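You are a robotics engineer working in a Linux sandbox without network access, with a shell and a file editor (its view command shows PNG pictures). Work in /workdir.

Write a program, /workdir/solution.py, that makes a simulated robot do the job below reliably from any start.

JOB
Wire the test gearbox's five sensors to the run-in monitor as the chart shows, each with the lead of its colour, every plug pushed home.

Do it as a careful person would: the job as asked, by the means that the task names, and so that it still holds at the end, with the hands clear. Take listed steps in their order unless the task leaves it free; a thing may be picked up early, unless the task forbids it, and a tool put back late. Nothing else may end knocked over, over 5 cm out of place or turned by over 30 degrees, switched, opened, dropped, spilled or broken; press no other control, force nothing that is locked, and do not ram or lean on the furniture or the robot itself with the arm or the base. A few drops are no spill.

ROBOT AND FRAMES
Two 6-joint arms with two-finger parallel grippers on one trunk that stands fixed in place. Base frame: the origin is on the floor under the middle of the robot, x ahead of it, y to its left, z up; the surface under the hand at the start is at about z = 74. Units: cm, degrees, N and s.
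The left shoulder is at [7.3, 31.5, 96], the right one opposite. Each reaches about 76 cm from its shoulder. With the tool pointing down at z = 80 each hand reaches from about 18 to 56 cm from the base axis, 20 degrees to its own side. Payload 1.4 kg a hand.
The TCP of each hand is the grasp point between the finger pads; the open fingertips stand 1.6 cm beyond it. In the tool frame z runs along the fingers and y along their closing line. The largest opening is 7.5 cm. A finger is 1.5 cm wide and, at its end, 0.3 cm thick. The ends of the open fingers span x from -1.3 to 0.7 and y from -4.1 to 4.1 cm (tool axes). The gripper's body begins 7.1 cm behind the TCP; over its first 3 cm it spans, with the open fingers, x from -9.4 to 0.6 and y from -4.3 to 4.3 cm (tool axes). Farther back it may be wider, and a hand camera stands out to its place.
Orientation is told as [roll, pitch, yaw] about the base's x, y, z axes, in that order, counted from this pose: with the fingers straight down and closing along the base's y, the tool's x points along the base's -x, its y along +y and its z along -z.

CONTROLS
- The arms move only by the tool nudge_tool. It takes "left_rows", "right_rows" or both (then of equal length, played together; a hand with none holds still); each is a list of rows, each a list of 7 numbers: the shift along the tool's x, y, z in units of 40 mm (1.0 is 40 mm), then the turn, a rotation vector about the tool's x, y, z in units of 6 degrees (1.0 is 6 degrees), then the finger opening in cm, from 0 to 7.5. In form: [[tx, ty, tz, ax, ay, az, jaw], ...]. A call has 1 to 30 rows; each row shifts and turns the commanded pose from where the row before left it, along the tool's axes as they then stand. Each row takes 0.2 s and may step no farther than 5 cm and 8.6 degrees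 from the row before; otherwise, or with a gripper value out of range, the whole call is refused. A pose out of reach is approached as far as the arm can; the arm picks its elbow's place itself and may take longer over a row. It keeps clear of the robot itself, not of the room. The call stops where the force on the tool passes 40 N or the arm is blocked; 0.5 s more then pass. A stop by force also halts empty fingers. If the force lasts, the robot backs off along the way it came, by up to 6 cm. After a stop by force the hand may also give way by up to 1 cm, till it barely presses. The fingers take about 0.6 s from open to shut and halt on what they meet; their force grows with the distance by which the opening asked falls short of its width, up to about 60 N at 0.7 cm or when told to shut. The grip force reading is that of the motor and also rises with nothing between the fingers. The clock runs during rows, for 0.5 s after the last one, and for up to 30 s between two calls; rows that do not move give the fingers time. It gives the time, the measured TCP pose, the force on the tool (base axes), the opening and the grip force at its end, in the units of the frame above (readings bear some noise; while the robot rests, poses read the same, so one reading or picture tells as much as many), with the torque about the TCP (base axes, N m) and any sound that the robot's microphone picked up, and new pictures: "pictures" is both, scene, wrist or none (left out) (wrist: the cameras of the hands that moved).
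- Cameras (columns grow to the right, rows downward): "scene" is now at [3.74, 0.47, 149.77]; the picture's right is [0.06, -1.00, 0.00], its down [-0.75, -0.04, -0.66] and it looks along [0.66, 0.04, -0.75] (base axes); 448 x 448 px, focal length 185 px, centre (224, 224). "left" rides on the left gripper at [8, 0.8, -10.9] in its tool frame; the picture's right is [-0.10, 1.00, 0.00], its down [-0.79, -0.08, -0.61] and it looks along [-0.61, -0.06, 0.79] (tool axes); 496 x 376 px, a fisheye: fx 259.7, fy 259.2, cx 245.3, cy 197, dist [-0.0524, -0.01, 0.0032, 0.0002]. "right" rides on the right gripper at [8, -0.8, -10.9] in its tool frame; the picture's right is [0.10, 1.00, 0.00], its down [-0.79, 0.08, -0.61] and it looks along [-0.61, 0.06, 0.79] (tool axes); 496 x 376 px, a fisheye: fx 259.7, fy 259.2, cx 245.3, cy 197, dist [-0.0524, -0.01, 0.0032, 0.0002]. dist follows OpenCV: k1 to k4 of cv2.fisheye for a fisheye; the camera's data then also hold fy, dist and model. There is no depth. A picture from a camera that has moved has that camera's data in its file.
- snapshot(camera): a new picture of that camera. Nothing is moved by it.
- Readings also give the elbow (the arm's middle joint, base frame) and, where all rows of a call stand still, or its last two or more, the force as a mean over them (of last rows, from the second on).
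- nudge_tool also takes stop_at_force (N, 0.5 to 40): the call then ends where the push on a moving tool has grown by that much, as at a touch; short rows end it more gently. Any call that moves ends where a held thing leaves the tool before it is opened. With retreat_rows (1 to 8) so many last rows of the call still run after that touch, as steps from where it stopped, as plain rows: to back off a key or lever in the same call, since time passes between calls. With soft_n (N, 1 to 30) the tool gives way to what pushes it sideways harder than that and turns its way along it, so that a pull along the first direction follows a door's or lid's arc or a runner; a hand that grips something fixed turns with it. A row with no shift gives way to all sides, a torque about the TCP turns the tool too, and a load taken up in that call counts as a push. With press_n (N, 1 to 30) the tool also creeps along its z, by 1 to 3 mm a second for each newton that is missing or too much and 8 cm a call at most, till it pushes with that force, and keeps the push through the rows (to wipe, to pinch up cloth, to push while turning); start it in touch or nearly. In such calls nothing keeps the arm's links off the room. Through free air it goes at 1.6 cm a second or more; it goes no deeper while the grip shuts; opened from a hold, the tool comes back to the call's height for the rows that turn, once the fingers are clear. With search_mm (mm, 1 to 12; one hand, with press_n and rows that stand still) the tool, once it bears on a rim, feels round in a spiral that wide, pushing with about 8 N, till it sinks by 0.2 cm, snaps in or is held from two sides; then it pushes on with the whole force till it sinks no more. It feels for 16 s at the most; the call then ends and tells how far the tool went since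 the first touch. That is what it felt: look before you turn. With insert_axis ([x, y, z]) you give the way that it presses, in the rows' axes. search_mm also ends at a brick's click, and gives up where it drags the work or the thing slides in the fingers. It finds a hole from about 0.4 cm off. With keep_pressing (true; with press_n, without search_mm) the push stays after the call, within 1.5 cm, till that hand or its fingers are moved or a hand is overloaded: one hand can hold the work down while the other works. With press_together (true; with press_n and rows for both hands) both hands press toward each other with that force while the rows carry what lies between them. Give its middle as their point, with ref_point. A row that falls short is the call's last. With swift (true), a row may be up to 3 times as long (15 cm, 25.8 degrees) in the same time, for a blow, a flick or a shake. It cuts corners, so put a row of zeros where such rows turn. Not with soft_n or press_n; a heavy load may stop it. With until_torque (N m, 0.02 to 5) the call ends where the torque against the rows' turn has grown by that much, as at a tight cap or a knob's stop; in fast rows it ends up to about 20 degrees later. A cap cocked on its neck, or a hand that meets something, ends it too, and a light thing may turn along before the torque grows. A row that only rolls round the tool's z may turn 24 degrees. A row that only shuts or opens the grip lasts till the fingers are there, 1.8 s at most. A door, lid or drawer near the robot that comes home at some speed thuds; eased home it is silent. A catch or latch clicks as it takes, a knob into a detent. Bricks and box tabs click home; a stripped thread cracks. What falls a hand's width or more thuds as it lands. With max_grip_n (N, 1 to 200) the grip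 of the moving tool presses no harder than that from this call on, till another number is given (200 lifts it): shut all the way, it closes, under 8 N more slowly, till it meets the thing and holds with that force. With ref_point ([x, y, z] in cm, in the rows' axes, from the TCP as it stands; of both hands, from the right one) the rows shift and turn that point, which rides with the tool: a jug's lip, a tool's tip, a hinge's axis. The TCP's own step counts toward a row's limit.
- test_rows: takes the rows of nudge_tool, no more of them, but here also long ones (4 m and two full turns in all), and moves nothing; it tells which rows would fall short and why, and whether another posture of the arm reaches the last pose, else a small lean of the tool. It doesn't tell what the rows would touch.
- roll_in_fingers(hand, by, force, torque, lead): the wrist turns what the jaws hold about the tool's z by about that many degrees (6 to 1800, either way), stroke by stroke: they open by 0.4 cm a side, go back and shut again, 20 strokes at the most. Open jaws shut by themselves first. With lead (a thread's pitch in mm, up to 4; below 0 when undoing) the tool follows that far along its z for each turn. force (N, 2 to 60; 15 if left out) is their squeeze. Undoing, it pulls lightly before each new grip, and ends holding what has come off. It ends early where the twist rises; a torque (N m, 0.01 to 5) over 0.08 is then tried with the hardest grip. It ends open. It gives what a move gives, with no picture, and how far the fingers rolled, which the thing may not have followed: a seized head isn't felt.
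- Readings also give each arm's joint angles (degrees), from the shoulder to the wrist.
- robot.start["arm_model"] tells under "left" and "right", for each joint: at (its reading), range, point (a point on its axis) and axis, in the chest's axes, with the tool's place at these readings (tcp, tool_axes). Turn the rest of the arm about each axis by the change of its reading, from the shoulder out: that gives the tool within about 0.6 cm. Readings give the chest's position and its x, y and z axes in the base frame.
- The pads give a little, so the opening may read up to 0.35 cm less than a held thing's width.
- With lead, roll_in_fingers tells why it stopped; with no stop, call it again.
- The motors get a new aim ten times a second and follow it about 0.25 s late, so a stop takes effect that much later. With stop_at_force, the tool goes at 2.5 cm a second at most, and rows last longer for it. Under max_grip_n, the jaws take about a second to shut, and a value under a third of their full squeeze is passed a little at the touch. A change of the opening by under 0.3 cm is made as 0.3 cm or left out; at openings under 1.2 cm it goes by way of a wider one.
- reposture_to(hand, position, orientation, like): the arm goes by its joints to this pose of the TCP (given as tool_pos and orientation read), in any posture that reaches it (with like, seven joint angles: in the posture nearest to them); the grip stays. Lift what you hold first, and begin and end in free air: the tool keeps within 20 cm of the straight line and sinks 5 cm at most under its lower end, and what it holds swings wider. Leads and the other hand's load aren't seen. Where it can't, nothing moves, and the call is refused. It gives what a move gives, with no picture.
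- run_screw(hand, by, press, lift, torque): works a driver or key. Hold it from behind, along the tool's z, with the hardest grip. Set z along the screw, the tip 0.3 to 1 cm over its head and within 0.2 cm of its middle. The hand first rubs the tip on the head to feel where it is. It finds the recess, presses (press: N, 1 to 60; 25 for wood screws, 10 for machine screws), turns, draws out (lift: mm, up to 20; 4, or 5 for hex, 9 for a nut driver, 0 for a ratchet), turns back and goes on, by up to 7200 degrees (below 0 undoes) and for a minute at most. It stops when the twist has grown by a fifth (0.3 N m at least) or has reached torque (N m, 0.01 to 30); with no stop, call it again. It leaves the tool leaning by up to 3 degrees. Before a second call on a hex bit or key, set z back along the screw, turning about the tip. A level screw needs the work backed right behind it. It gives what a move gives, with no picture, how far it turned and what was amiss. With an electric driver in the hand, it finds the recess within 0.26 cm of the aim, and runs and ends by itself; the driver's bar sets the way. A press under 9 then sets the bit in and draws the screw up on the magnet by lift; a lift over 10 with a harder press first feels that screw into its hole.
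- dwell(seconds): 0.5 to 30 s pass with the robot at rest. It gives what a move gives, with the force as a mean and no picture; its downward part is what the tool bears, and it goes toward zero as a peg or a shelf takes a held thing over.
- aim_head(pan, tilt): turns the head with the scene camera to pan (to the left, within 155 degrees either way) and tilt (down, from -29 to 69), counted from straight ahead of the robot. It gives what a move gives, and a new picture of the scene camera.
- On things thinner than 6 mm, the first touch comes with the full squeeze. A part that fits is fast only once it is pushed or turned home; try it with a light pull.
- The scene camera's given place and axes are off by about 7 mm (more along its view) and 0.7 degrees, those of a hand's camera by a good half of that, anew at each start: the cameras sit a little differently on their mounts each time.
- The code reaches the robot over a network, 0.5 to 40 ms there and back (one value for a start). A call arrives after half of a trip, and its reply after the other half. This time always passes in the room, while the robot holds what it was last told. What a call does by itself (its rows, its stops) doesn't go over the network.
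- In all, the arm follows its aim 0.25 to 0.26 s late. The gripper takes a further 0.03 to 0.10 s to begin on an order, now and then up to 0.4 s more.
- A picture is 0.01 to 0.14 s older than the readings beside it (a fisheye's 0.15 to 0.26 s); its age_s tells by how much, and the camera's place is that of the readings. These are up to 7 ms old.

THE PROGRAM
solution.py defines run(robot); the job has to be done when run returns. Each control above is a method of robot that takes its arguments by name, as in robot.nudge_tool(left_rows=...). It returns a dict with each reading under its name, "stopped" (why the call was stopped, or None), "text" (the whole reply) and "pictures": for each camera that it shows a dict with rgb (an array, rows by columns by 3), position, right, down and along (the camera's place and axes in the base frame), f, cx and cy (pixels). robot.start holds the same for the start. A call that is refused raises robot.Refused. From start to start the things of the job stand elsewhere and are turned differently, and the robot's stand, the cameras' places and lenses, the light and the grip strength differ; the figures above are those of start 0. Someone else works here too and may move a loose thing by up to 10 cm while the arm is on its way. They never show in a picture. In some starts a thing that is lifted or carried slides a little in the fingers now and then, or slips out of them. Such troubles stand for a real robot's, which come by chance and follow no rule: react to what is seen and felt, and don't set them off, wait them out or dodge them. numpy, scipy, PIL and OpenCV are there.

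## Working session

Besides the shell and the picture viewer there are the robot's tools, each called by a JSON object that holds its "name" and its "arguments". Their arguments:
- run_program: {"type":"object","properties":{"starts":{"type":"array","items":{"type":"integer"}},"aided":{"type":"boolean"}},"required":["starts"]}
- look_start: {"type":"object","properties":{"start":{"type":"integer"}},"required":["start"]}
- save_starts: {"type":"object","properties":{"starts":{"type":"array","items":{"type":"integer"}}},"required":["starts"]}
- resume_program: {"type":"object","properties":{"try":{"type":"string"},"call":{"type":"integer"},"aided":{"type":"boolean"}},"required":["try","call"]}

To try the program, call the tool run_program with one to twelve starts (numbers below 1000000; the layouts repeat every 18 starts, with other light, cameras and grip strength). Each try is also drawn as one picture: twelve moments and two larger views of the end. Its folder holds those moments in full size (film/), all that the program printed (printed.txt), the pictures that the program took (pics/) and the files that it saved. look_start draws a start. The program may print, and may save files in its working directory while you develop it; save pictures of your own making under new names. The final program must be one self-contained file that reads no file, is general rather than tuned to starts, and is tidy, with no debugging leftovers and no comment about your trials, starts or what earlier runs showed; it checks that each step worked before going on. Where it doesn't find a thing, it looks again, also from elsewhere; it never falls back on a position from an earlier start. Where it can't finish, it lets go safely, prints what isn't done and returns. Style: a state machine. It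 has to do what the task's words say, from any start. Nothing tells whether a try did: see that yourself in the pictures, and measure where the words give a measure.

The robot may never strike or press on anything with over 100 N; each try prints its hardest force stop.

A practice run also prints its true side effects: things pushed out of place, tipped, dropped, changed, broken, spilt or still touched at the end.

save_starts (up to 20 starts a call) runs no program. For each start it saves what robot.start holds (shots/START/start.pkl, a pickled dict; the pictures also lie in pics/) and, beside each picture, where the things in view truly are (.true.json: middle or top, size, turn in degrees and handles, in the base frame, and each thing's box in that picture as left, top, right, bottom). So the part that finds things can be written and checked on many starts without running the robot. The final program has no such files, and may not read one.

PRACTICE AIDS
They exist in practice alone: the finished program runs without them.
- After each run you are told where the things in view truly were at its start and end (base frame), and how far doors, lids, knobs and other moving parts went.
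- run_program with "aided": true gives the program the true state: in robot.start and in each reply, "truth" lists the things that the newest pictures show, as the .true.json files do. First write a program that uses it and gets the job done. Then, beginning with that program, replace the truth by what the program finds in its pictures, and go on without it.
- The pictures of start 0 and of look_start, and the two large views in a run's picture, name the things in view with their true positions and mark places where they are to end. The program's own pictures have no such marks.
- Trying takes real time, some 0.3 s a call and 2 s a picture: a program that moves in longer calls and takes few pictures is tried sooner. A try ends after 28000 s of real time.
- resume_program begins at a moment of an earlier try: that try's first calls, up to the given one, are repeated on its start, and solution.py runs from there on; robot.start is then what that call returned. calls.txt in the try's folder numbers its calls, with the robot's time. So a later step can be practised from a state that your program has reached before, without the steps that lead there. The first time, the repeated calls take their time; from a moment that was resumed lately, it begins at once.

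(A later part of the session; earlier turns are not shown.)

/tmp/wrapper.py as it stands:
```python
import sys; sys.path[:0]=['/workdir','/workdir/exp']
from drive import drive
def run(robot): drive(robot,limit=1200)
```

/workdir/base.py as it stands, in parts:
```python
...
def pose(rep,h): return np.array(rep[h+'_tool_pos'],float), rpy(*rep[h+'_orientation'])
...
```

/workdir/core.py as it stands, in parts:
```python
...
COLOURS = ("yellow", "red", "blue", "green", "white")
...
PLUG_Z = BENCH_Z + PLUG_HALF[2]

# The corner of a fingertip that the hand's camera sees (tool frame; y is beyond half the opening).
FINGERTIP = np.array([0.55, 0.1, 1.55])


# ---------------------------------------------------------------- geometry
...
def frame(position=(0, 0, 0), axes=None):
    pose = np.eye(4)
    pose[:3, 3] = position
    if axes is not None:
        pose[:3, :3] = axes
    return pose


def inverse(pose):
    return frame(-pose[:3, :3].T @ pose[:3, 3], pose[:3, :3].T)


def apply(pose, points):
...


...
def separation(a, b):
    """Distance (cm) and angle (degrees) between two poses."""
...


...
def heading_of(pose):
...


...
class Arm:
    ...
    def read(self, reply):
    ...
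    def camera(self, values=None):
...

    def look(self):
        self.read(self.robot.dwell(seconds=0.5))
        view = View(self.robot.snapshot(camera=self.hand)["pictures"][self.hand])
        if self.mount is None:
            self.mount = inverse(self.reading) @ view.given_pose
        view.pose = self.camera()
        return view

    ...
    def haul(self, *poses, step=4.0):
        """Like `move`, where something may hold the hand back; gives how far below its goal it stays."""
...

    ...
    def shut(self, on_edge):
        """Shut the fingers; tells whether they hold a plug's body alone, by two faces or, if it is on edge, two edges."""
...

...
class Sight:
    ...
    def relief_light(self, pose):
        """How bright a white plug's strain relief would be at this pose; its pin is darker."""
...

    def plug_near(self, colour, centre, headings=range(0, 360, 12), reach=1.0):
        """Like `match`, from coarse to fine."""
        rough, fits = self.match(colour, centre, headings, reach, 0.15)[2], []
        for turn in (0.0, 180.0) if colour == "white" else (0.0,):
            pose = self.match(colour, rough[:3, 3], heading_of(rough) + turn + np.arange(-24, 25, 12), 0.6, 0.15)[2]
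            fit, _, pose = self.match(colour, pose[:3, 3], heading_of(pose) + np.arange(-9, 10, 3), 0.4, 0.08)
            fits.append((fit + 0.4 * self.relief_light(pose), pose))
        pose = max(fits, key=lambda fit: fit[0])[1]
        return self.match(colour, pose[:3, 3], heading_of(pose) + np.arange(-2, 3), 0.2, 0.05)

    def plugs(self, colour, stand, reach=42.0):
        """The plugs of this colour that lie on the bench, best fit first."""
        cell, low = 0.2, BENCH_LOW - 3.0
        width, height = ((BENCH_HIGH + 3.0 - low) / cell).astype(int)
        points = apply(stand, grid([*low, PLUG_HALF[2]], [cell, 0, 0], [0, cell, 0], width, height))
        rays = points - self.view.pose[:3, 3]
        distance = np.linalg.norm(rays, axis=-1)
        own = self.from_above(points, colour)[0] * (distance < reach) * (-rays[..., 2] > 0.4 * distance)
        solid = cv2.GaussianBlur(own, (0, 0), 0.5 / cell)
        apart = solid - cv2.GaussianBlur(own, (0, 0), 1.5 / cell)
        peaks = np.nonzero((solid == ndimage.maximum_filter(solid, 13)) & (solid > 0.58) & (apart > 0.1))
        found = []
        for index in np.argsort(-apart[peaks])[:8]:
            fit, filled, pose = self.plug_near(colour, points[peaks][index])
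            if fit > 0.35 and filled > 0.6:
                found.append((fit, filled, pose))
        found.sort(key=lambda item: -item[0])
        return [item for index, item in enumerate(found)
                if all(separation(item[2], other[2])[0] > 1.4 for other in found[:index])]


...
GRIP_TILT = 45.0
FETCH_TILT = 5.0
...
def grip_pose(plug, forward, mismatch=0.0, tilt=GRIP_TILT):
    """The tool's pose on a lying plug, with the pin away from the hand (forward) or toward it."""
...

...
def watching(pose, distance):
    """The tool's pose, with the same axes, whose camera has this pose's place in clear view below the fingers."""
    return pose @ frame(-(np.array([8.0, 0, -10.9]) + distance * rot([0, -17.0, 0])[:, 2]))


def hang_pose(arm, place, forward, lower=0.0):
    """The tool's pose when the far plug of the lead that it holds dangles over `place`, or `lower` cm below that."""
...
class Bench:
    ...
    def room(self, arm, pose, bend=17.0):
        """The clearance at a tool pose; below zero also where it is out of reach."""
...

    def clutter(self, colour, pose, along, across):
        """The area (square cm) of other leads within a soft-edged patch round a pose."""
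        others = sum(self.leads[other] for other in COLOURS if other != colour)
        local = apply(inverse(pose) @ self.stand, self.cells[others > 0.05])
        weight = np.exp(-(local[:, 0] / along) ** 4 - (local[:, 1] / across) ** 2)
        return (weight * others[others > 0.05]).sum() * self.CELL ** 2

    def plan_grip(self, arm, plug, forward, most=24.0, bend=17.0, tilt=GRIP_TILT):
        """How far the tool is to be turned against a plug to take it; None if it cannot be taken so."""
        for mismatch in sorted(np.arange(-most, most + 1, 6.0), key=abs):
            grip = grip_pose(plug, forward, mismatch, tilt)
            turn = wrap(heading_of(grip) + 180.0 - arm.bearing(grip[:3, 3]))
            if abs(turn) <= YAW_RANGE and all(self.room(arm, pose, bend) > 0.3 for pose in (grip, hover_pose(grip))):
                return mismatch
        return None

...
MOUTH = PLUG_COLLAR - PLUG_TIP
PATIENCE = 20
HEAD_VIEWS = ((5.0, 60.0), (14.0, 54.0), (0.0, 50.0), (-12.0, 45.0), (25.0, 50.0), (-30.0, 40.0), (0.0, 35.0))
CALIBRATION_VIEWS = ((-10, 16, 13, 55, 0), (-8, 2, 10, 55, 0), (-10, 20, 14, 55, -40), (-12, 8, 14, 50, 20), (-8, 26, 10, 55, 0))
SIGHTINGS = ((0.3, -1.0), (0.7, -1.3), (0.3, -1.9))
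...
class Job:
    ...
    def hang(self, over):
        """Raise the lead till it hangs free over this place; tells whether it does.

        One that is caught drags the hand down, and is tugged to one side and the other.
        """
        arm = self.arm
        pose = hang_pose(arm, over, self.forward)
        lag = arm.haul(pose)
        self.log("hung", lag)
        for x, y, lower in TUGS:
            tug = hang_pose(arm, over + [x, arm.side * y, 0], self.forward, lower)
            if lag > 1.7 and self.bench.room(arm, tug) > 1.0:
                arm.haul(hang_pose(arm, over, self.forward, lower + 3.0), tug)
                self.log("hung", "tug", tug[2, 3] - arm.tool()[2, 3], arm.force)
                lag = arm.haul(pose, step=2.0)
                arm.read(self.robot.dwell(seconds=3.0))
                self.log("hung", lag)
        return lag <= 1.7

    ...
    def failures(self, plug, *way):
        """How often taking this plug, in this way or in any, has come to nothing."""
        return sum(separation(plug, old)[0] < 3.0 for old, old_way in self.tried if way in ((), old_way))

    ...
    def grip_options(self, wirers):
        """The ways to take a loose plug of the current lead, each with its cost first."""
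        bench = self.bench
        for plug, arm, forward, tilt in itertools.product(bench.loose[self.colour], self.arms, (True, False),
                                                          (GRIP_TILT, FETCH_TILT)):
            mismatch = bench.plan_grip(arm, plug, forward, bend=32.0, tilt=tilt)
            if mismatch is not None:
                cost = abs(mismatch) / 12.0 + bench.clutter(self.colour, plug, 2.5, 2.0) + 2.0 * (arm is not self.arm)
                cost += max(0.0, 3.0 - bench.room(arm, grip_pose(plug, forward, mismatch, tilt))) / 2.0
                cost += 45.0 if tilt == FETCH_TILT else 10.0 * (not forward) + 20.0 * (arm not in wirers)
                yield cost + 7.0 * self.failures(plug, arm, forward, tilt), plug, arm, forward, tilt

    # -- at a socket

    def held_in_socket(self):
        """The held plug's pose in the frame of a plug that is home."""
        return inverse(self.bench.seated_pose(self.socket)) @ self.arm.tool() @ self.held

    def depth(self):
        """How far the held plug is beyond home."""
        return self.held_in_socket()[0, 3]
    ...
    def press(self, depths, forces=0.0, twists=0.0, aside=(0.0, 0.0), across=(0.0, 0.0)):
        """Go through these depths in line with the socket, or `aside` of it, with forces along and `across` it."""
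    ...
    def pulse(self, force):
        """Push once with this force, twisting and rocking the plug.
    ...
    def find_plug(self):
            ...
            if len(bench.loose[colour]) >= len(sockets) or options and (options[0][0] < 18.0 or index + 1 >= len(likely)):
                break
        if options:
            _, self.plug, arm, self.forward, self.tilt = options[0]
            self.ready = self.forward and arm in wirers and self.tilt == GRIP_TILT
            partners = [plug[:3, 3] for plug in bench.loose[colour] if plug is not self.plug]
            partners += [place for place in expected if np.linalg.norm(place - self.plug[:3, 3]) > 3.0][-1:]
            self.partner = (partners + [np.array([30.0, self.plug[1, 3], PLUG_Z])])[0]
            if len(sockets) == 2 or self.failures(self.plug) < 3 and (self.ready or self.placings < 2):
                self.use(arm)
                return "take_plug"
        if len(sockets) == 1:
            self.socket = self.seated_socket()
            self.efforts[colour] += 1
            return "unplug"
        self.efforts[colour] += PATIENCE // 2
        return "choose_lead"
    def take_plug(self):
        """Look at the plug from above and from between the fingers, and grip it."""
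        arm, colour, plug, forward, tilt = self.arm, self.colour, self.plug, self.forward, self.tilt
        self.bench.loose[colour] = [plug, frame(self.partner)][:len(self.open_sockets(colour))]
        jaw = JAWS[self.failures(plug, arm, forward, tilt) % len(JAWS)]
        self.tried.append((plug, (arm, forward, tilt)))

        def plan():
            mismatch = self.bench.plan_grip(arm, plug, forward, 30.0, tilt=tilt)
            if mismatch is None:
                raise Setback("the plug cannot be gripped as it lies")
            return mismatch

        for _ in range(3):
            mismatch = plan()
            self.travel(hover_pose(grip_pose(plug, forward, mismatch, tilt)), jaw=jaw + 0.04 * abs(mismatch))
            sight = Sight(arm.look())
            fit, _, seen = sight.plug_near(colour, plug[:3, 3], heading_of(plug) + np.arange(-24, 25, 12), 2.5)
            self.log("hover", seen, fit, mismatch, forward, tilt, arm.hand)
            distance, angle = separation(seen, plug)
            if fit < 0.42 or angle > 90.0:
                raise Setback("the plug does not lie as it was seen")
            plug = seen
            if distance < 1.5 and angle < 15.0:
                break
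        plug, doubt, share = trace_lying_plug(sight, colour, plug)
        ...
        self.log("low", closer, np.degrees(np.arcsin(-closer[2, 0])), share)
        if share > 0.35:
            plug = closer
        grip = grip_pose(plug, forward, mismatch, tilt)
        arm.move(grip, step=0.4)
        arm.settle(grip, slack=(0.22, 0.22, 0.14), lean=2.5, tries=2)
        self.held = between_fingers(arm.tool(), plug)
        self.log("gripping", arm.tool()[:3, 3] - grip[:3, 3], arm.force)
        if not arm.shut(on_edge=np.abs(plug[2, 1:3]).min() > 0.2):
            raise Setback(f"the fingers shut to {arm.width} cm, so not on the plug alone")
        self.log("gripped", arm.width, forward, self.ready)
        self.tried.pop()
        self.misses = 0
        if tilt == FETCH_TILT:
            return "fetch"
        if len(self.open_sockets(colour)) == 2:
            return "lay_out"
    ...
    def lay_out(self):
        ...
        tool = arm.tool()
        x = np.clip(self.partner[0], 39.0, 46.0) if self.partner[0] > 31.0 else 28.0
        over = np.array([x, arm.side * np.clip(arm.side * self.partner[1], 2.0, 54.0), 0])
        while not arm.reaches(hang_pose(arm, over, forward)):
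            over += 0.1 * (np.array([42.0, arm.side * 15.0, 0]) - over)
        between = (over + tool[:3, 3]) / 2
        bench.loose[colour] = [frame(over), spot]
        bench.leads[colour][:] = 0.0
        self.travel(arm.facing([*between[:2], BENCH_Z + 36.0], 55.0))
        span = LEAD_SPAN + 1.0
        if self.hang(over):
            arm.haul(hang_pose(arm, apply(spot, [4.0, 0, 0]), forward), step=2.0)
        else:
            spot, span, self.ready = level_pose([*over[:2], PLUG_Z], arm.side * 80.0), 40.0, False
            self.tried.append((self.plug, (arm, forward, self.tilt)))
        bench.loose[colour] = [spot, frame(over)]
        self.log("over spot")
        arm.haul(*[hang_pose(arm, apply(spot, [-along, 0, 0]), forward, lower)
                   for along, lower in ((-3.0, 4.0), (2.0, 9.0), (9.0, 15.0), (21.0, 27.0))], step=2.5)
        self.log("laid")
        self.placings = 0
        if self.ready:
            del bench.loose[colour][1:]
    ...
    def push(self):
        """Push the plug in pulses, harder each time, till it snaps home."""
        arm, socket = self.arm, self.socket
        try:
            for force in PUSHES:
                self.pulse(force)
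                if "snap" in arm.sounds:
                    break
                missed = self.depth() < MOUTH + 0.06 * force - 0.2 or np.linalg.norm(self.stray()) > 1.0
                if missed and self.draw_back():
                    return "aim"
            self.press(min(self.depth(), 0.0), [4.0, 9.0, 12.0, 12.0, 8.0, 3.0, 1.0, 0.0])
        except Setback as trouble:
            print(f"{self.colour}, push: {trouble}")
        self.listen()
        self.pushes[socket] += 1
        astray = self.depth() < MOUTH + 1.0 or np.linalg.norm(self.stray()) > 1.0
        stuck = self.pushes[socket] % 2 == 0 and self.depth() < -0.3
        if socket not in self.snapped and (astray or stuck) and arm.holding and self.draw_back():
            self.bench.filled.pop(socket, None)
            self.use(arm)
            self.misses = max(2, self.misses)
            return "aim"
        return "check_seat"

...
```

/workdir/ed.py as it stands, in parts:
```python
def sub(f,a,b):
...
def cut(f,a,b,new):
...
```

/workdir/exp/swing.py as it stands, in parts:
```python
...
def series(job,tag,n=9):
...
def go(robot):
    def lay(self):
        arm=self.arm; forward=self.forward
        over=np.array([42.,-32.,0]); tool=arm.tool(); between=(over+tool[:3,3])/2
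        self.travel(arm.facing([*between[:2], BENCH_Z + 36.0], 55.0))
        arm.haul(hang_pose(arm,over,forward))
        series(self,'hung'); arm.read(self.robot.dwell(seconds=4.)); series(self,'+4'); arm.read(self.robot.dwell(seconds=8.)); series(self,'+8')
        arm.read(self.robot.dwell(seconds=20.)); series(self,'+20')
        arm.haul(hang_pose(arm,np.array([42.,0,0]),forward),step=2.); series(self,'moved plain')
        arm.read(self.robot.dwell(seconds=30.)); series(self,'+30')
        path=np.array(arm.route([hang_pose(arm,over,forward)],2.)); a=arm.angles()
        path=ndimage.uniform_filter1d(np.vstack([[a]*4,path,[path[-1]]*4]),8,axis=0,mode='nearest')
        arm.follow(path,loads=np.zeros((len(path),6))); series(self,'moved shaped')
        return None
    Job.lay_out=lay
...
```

```bash
cd /workdir && python - <<'E'
s=open('exp/swing.py').read()
i=s.index("        series(self,'hung')"); j=s.index("        return None")
s=s[:i]+"""        for k,wait in enumerate((4.,6.,8.,10.,14.)):
            arm.haul(hang_pose(arm,np.array([42.,(0,-32.)[k%2],0]),forward),step=(4.,4.5)[k%2]); series(self,'moved',6)
            arm.read(self.robot.dwell(seconds=wait)); series(self,f'+{wait}',7)
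"""+s[j:]
open('exp/swing.py','w').write(s)
E
```

```text
(no output)
```

{"name": "resume_program", "arguments": {"try": "040_start17", "call": 66, "aided": true}}

```text
start 17: the program ran to its end; ended at 164 s after 77 calls; force stops 0; side effects: rig yellow lead b is still touched; picture: runs/042_start17/film.png
truly, at the start (base frame, cm): yellow lead middle [58.2, -33.1, 74.3]; yellow plug middle [41.2, -34.0, 74.7], turned -40.0 degrees; yellow plug middle [44.5, -35.1, 74.7], turned -47.0 degrees; red lead middle [51.5, 43.3, 74.4]; red plug middle [34.0, 49.6, 74.7], turned -101.0 degrees; red plug middle [34.1, 44.7, 74.7], turned -103.0 degrees; blue lead middle [56.5, -46.3, 74.3]; blue plug middle [38.5, -47.8, 74.7], turned -78.0 degrees; blue plug middle [39.5, -52.5, 74.7], turned -78.0 degrees; green lead middle [52.4, 43.3, 74.4]; green plug middle [36.2, 34.1, 74.7], turned -62.0 degrees; green plug middle [40.0, 31.4, 74.7], turned -54.0 degrees; white lead middle [62.4, 54.2, 74.4]; white plug middle [44.6, 58.1, 74.7], turned -94.0 degrees; white plug middle [44.6, 53.2, 74.7], turned -99.0 degrees
truly, at the end (base frame, cm): yellow lead middle [41.8, -0.6, 113.6]; yellow plug middle [42.9, 0.7, 83.2], turned 58.0 degrees; yellow plug middle [36.4, -2.7, 134.3], turned -48.0 degrees; red lead middle [51.5, 43.3, 74.4]; red plug middle [34.0, 49.6, 74.7], turned -101.0 degrees; red plug middle [34.1, 44.7, 74.7], turned -103.0 degrees; blue lead middle [56.5, -46.3, 74.3]; blue plug middle [38.5, -47.8, 74.7], turned -78.0 degrees; blue plug middle [39.5, -52.5, 74.7], turned -78.0 degrees; green lead middle [52.4, 43.3, 74.4]; green plug middle [36.2, 34.1, 74.7], turned -62.0 degrees; green plug middle [40.0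, 31.4, 74.7], turned -54.0 degrees; white lead middle [62.4, 54.2, 74.4]; white plug middle [44.6, 58.1, 74.7], turned -94.0 degrees; white plug middle [44.6, 53.2, 74.7], turned -99.0 degrees
moved t [0. 0.] x [46.5 42.4 38.4 37.  38.8 43.4] y [ 0.  -6.  -7.6 -5.  -0.1  5.3] z 83.7
+4.0 t [0. 0.] x [40.4 42.8 44.9 46.3 46.  44.5 42.4] y [ 1.4  5.8  7.7  6.3  2.4 -2.3 -5.7] z 83.74285714285713
moved t [0. 0.] x [44.3 44.8 44.1 42.6 41.2 40.8] y [-30.5 -31.3 -33.2 -35.  -35.8 -34.9] z 84.01666666666667
+6.0 t [0. 0.] x [42.7 42.7 42.7 42.7 42.7 42.7 42.7] y [-33.1 -33.1 -33.1 -33.1 -33.1 -33.1 -33.1] z 83.8
moved t [0. 0.] x [42.7 42.8 43.  43.4 43.7 43.6] y [ 5.3  7.7  7.   3.4 -0.9 -4.7] z 83.51666666666667
+8.0 t [0. 0.] x [43.8 44.  43.5 42.8 42.3 42.  42.1] y [-1.1 -2.9 -2.3  0.   2.6  4.6  5.1] z 83.54285714285716
moved t [0. 0.] x [41.3 40.9 41.4 42.5 43.4 43.6] y [-31.6 -26.  -25.2 -29.7 -36.3 -40.6] z 84.51666666666667
+10.0 t [0. 0.] x [41.6 42.  42.6 42.9 42.8 42.3 41.8] y [-30.7 -30.7 -32.2 -34.1 -35.5 -35.4 -34. ] z 84.42857142857143
moved t [0. 0.] x [43.7 43.3 42.8 42.5 42.4 42.6] y [-0.1 -0.5 -0.5 -0.1  0.3  0.6] z 83.23333333333333
+14.0 t [0. 0.] x [42.9 42.9 42.9 42.9 42.9 42.9 42.9] y [0.7 0.7 0.7 0.7 0.7 0.7 0.7] z 83.2
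143 END None 0 {'yellow': 0, 'red': 0, 'blue': 0, 'green': 0, 'white': 0, None: 0} 143 calls 120 s 1 cpu
```

```bash
cd /workdir && cp -r src src_draft5 && cat > /tmp/p.py <<'E'
from ed import *
sub('g_job.py','''                if "snap" in arm.sounds:
                    break
''','''                if "snap" in arm.sounds:
                    self.pulse(force)
                    break
''')
sub('g_job.py','''            self.press(min(self.depth(), 0.0), [4.0, 9.0, 12.0, 12.0, 8.0, 3.0, 1.0, 0.0])''','''            self.press(min(self.depth(), 0.0), [4.0, 3.0, 2.0, 1.0, 0.0])''')
cut('g_job.py','''            mismatch = bench.plan_grip(arm, plug, forward, bend=32.0, tilt=tilt)''','''    # -- at a socket''','''            for bend, cost in ((32.0, 0.0), (17.0, 12.0)):
                mismatch = bench.plan_grip(arm, plug, forward, bend=bend, tilt=tilt)
                if mismatch is not None:
                    grip = grip_pose(plug, forward, mismatch, tilt)
                    cost += abs(mismatch) / 12.0 + max(0.0, 3.0 - bench.room(arm, grip)) / 2.0 + 2.0 * (arm is not self.arm)
                    cost += bench.clutter(self.colour, plug, 2.5, 2.0) + 0.5 * bench.snags(grip) * (tilt == GRIP_TILT)
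                    cost += 34.0 if tilt == FETCH_TILT else 10.0 * (not forward) + 20.0 * (arm not in wirers)
                    yield cost + 7.0 * self.failures(plug, arm, forward, tilt), plug, arm, forward, tilt
                    break

''')
cut('e_bench.py','''    def clutter(self''','''    def plan_grip''','''    def lead_area(self, colours, pose, along, across):
        """The area (square cm) of these leads within a soft-edged patch round a pose."""
        leads = sum((self.leads[colour] for colour in colours), np.zeros(self.cells.shape[:2]))
        local = apply(inverse(pose) @ self.stand, self.cells[leads > 0.05])
        weight = np.exp(-(local[:, 0] / along) ** 4 - (local[:, 1] / across) ** 2)
        return (weight * leads[leads > 0.05]).sum() * self.CELL ** 2

    def clutter(self, colour, pose, along, across):
        return self.lead_area(set(COLOURS) - {colour}, pose, along, across)

    def snags(self, tool):
        """How much of the wired leads, which arch over the bench, lies where the hand's camera goes."""
        return self.lead_area(set(self.filled.values()), frame(apply(tool, CAMERA)), 4.0, 4.0)

''')
sub('a_geom.py','''FINGERTIP = np.array([0.55, 0.1, 1.55])
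''','''FINGERTIP = np.array([0.55, 0.1, 1.55])
CAMERA = np.array([8.0, 0.0, -10.9])
''')
sub('a_geom.py','''# The corner of a fingertip that the hand's camera sees (tool frame; y is beyond half the opening).''','''# In the tool frame: the corner of a fingertip that the hand's camera sees (y is beyond half the opening), and the camera.''')
sub('e_bench.py','''frame(-(np.array([8.0, 0, -10.9]) + distance''','''frame(-(CAMERA + distance''')
# weights of failures
sub('g_job.py','''        """How often taking this plug, in this way or in any, has come to nothing."""
        return sum(separation(plug, old)[0] < 3.0 for old, old_way in self.tried if way in ((), old_way))''','''        """How often taking this plug, in this way or in any, has come to nothing; short of the grip it counts twice."""
        return sum(weight for old, old_way, weight in self.tried if way in ((), old_way) and separation(plug, old)[0] < 3.0)''')
sub('g_job.py','''        self.tried.append((plug, (arm, forward, tilt)))

''','''        self.tried.append([plug, (arm, forward, tilt), 2])

''')
sub('g_job.py','''        if not arm.shut(on_edge=np.abs(plug[2, 1:3]).min() > 0.2):''','''        self.tried[-1][2] = 1
        if not arm.shut(on_edge=np.abs(plug[2, 1:3]).min() > 0.2):''')
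sub('g_job.py','''            self.tried.append((self.plug, (arm, forward, self.tilt)))''','''            self.tried.append([self.plug, (arm, forward, self.tilt), 2])''')
sub('g_job.py','''self.failures(self.plug) < 3 and''','''self.failures(self.plug) < 4 and''')
# hover
sub('g_job.py','''sight.plug_near(colour, plug[:3, 3], heading_of(plug) + np.arange(-24, 25, 12), 2.5)''','''sight.plug_again(colour, plug)''')
sub('d_plugs.py','''    def plug_near(self, colour, centre, headings=range(0, 360, 12), reach=1.0):
        """Like `match`, from coarse to fine."""''','''    def plug_near(self, colour, centre, headings=range(0, 360, 12), reach=1.0, trust=0.0):
        """Like `match`, from coarse to fine; a white plug is turned end for end if that fits better by more than `trust`."""''')
sub('d_plugs.py','''fits.append((fit + 0.4 * self.relief_light(pose), pose))''','''fits.append((fit + 0.4 * self.relief_light(pose) - trust * bool(turn), pose))''')
sub('d_plugs.py','''    def plugs(self, colour, stand''','''    def plug_again(self, colour, plug):
        """Like `plug_near`, for a plug seen before; where it fits badly on the bench, it may lie on other leads."""
        def at(height):
            return self.plug_near(colour, np.r_[plug[:2, 3], height], heading_of(plug) + np.arange(-24, 25, 12), 2.5, 0.15)

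        flat = at(PLUG_Z)
        raised = at(PLUG_Z + 1.7) if flat[0] < 0.5 else flat
        return raised if raised[0] > flat[0] + 0.1 else flat

    def plugs(self, colour, stand''')
# swinging
sub('g_job.py','''            arm.haul(hang_pose(arm, apply(spot, [4.0, 0, 0]), forward), step=2.0)
''','''            arm.haul(hang_pose(arm, apply(spot, [4.0, 0, 0]), forward), step=2.0)
            arm.wait(SWING_TIME)
''')
sub('g_job.py','''                arm.read(self.robot.dwell(seconds=3.0))
''','''                arm.wait(SWING_TIME / 2)
''')
sub('g_job.py','''PATIENCE = 20
''','''PATIENCE = 20
SWING_TIME = 14.0
''')
sub('b_arm.py','''    def look(self):
        self.read(self.robot.dwell(seconds=0.5))
''','''    def wait(self, seconds):
        self.read(self.robot.dwell(seconds=seconds))

    def look(self):
        self.wait(0.5)
''')
sub('g_job.py','''BENCH_Z + 36.0], 55.0))''','''BENCH_Z + 36.0], 55.0), step=3.0)''')
E
PYTHONPATH=. python /tmp/p.py && ./build.sh && cp /tmp/wrapper.py solution.py && python -m pyflakes core.py 2>/dev/null | head; grep -n "self.plug\b" src/g_job.py | head -20
```

```text
418:            _, self.plug, arm, self.forward, self.tilt = options[0]
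420:            partners = [plug[:3, 3] for plug in bench.loose[colour] if plug is not self.plug]
421:            partners += [place for place in expected if np.linalg.norm(place - self.plug[:3, 3]) > 3.0][-1:]
422:            self.partner = (partners + [np.array([30.0, self.plug[1, 3], PLUG_Z])])[0]
423:            if len(sockets) == 2 or self.failures(self.plug) < 4 and (self.ready or self.placings < 2):
435:        arm, colour, plug, forward, tilt = self.arm, self.colour, self.plug, self.forward, self.tilt
527:            self.tried.append([self.plug, (arm, forward, self.tilt), 2])
```

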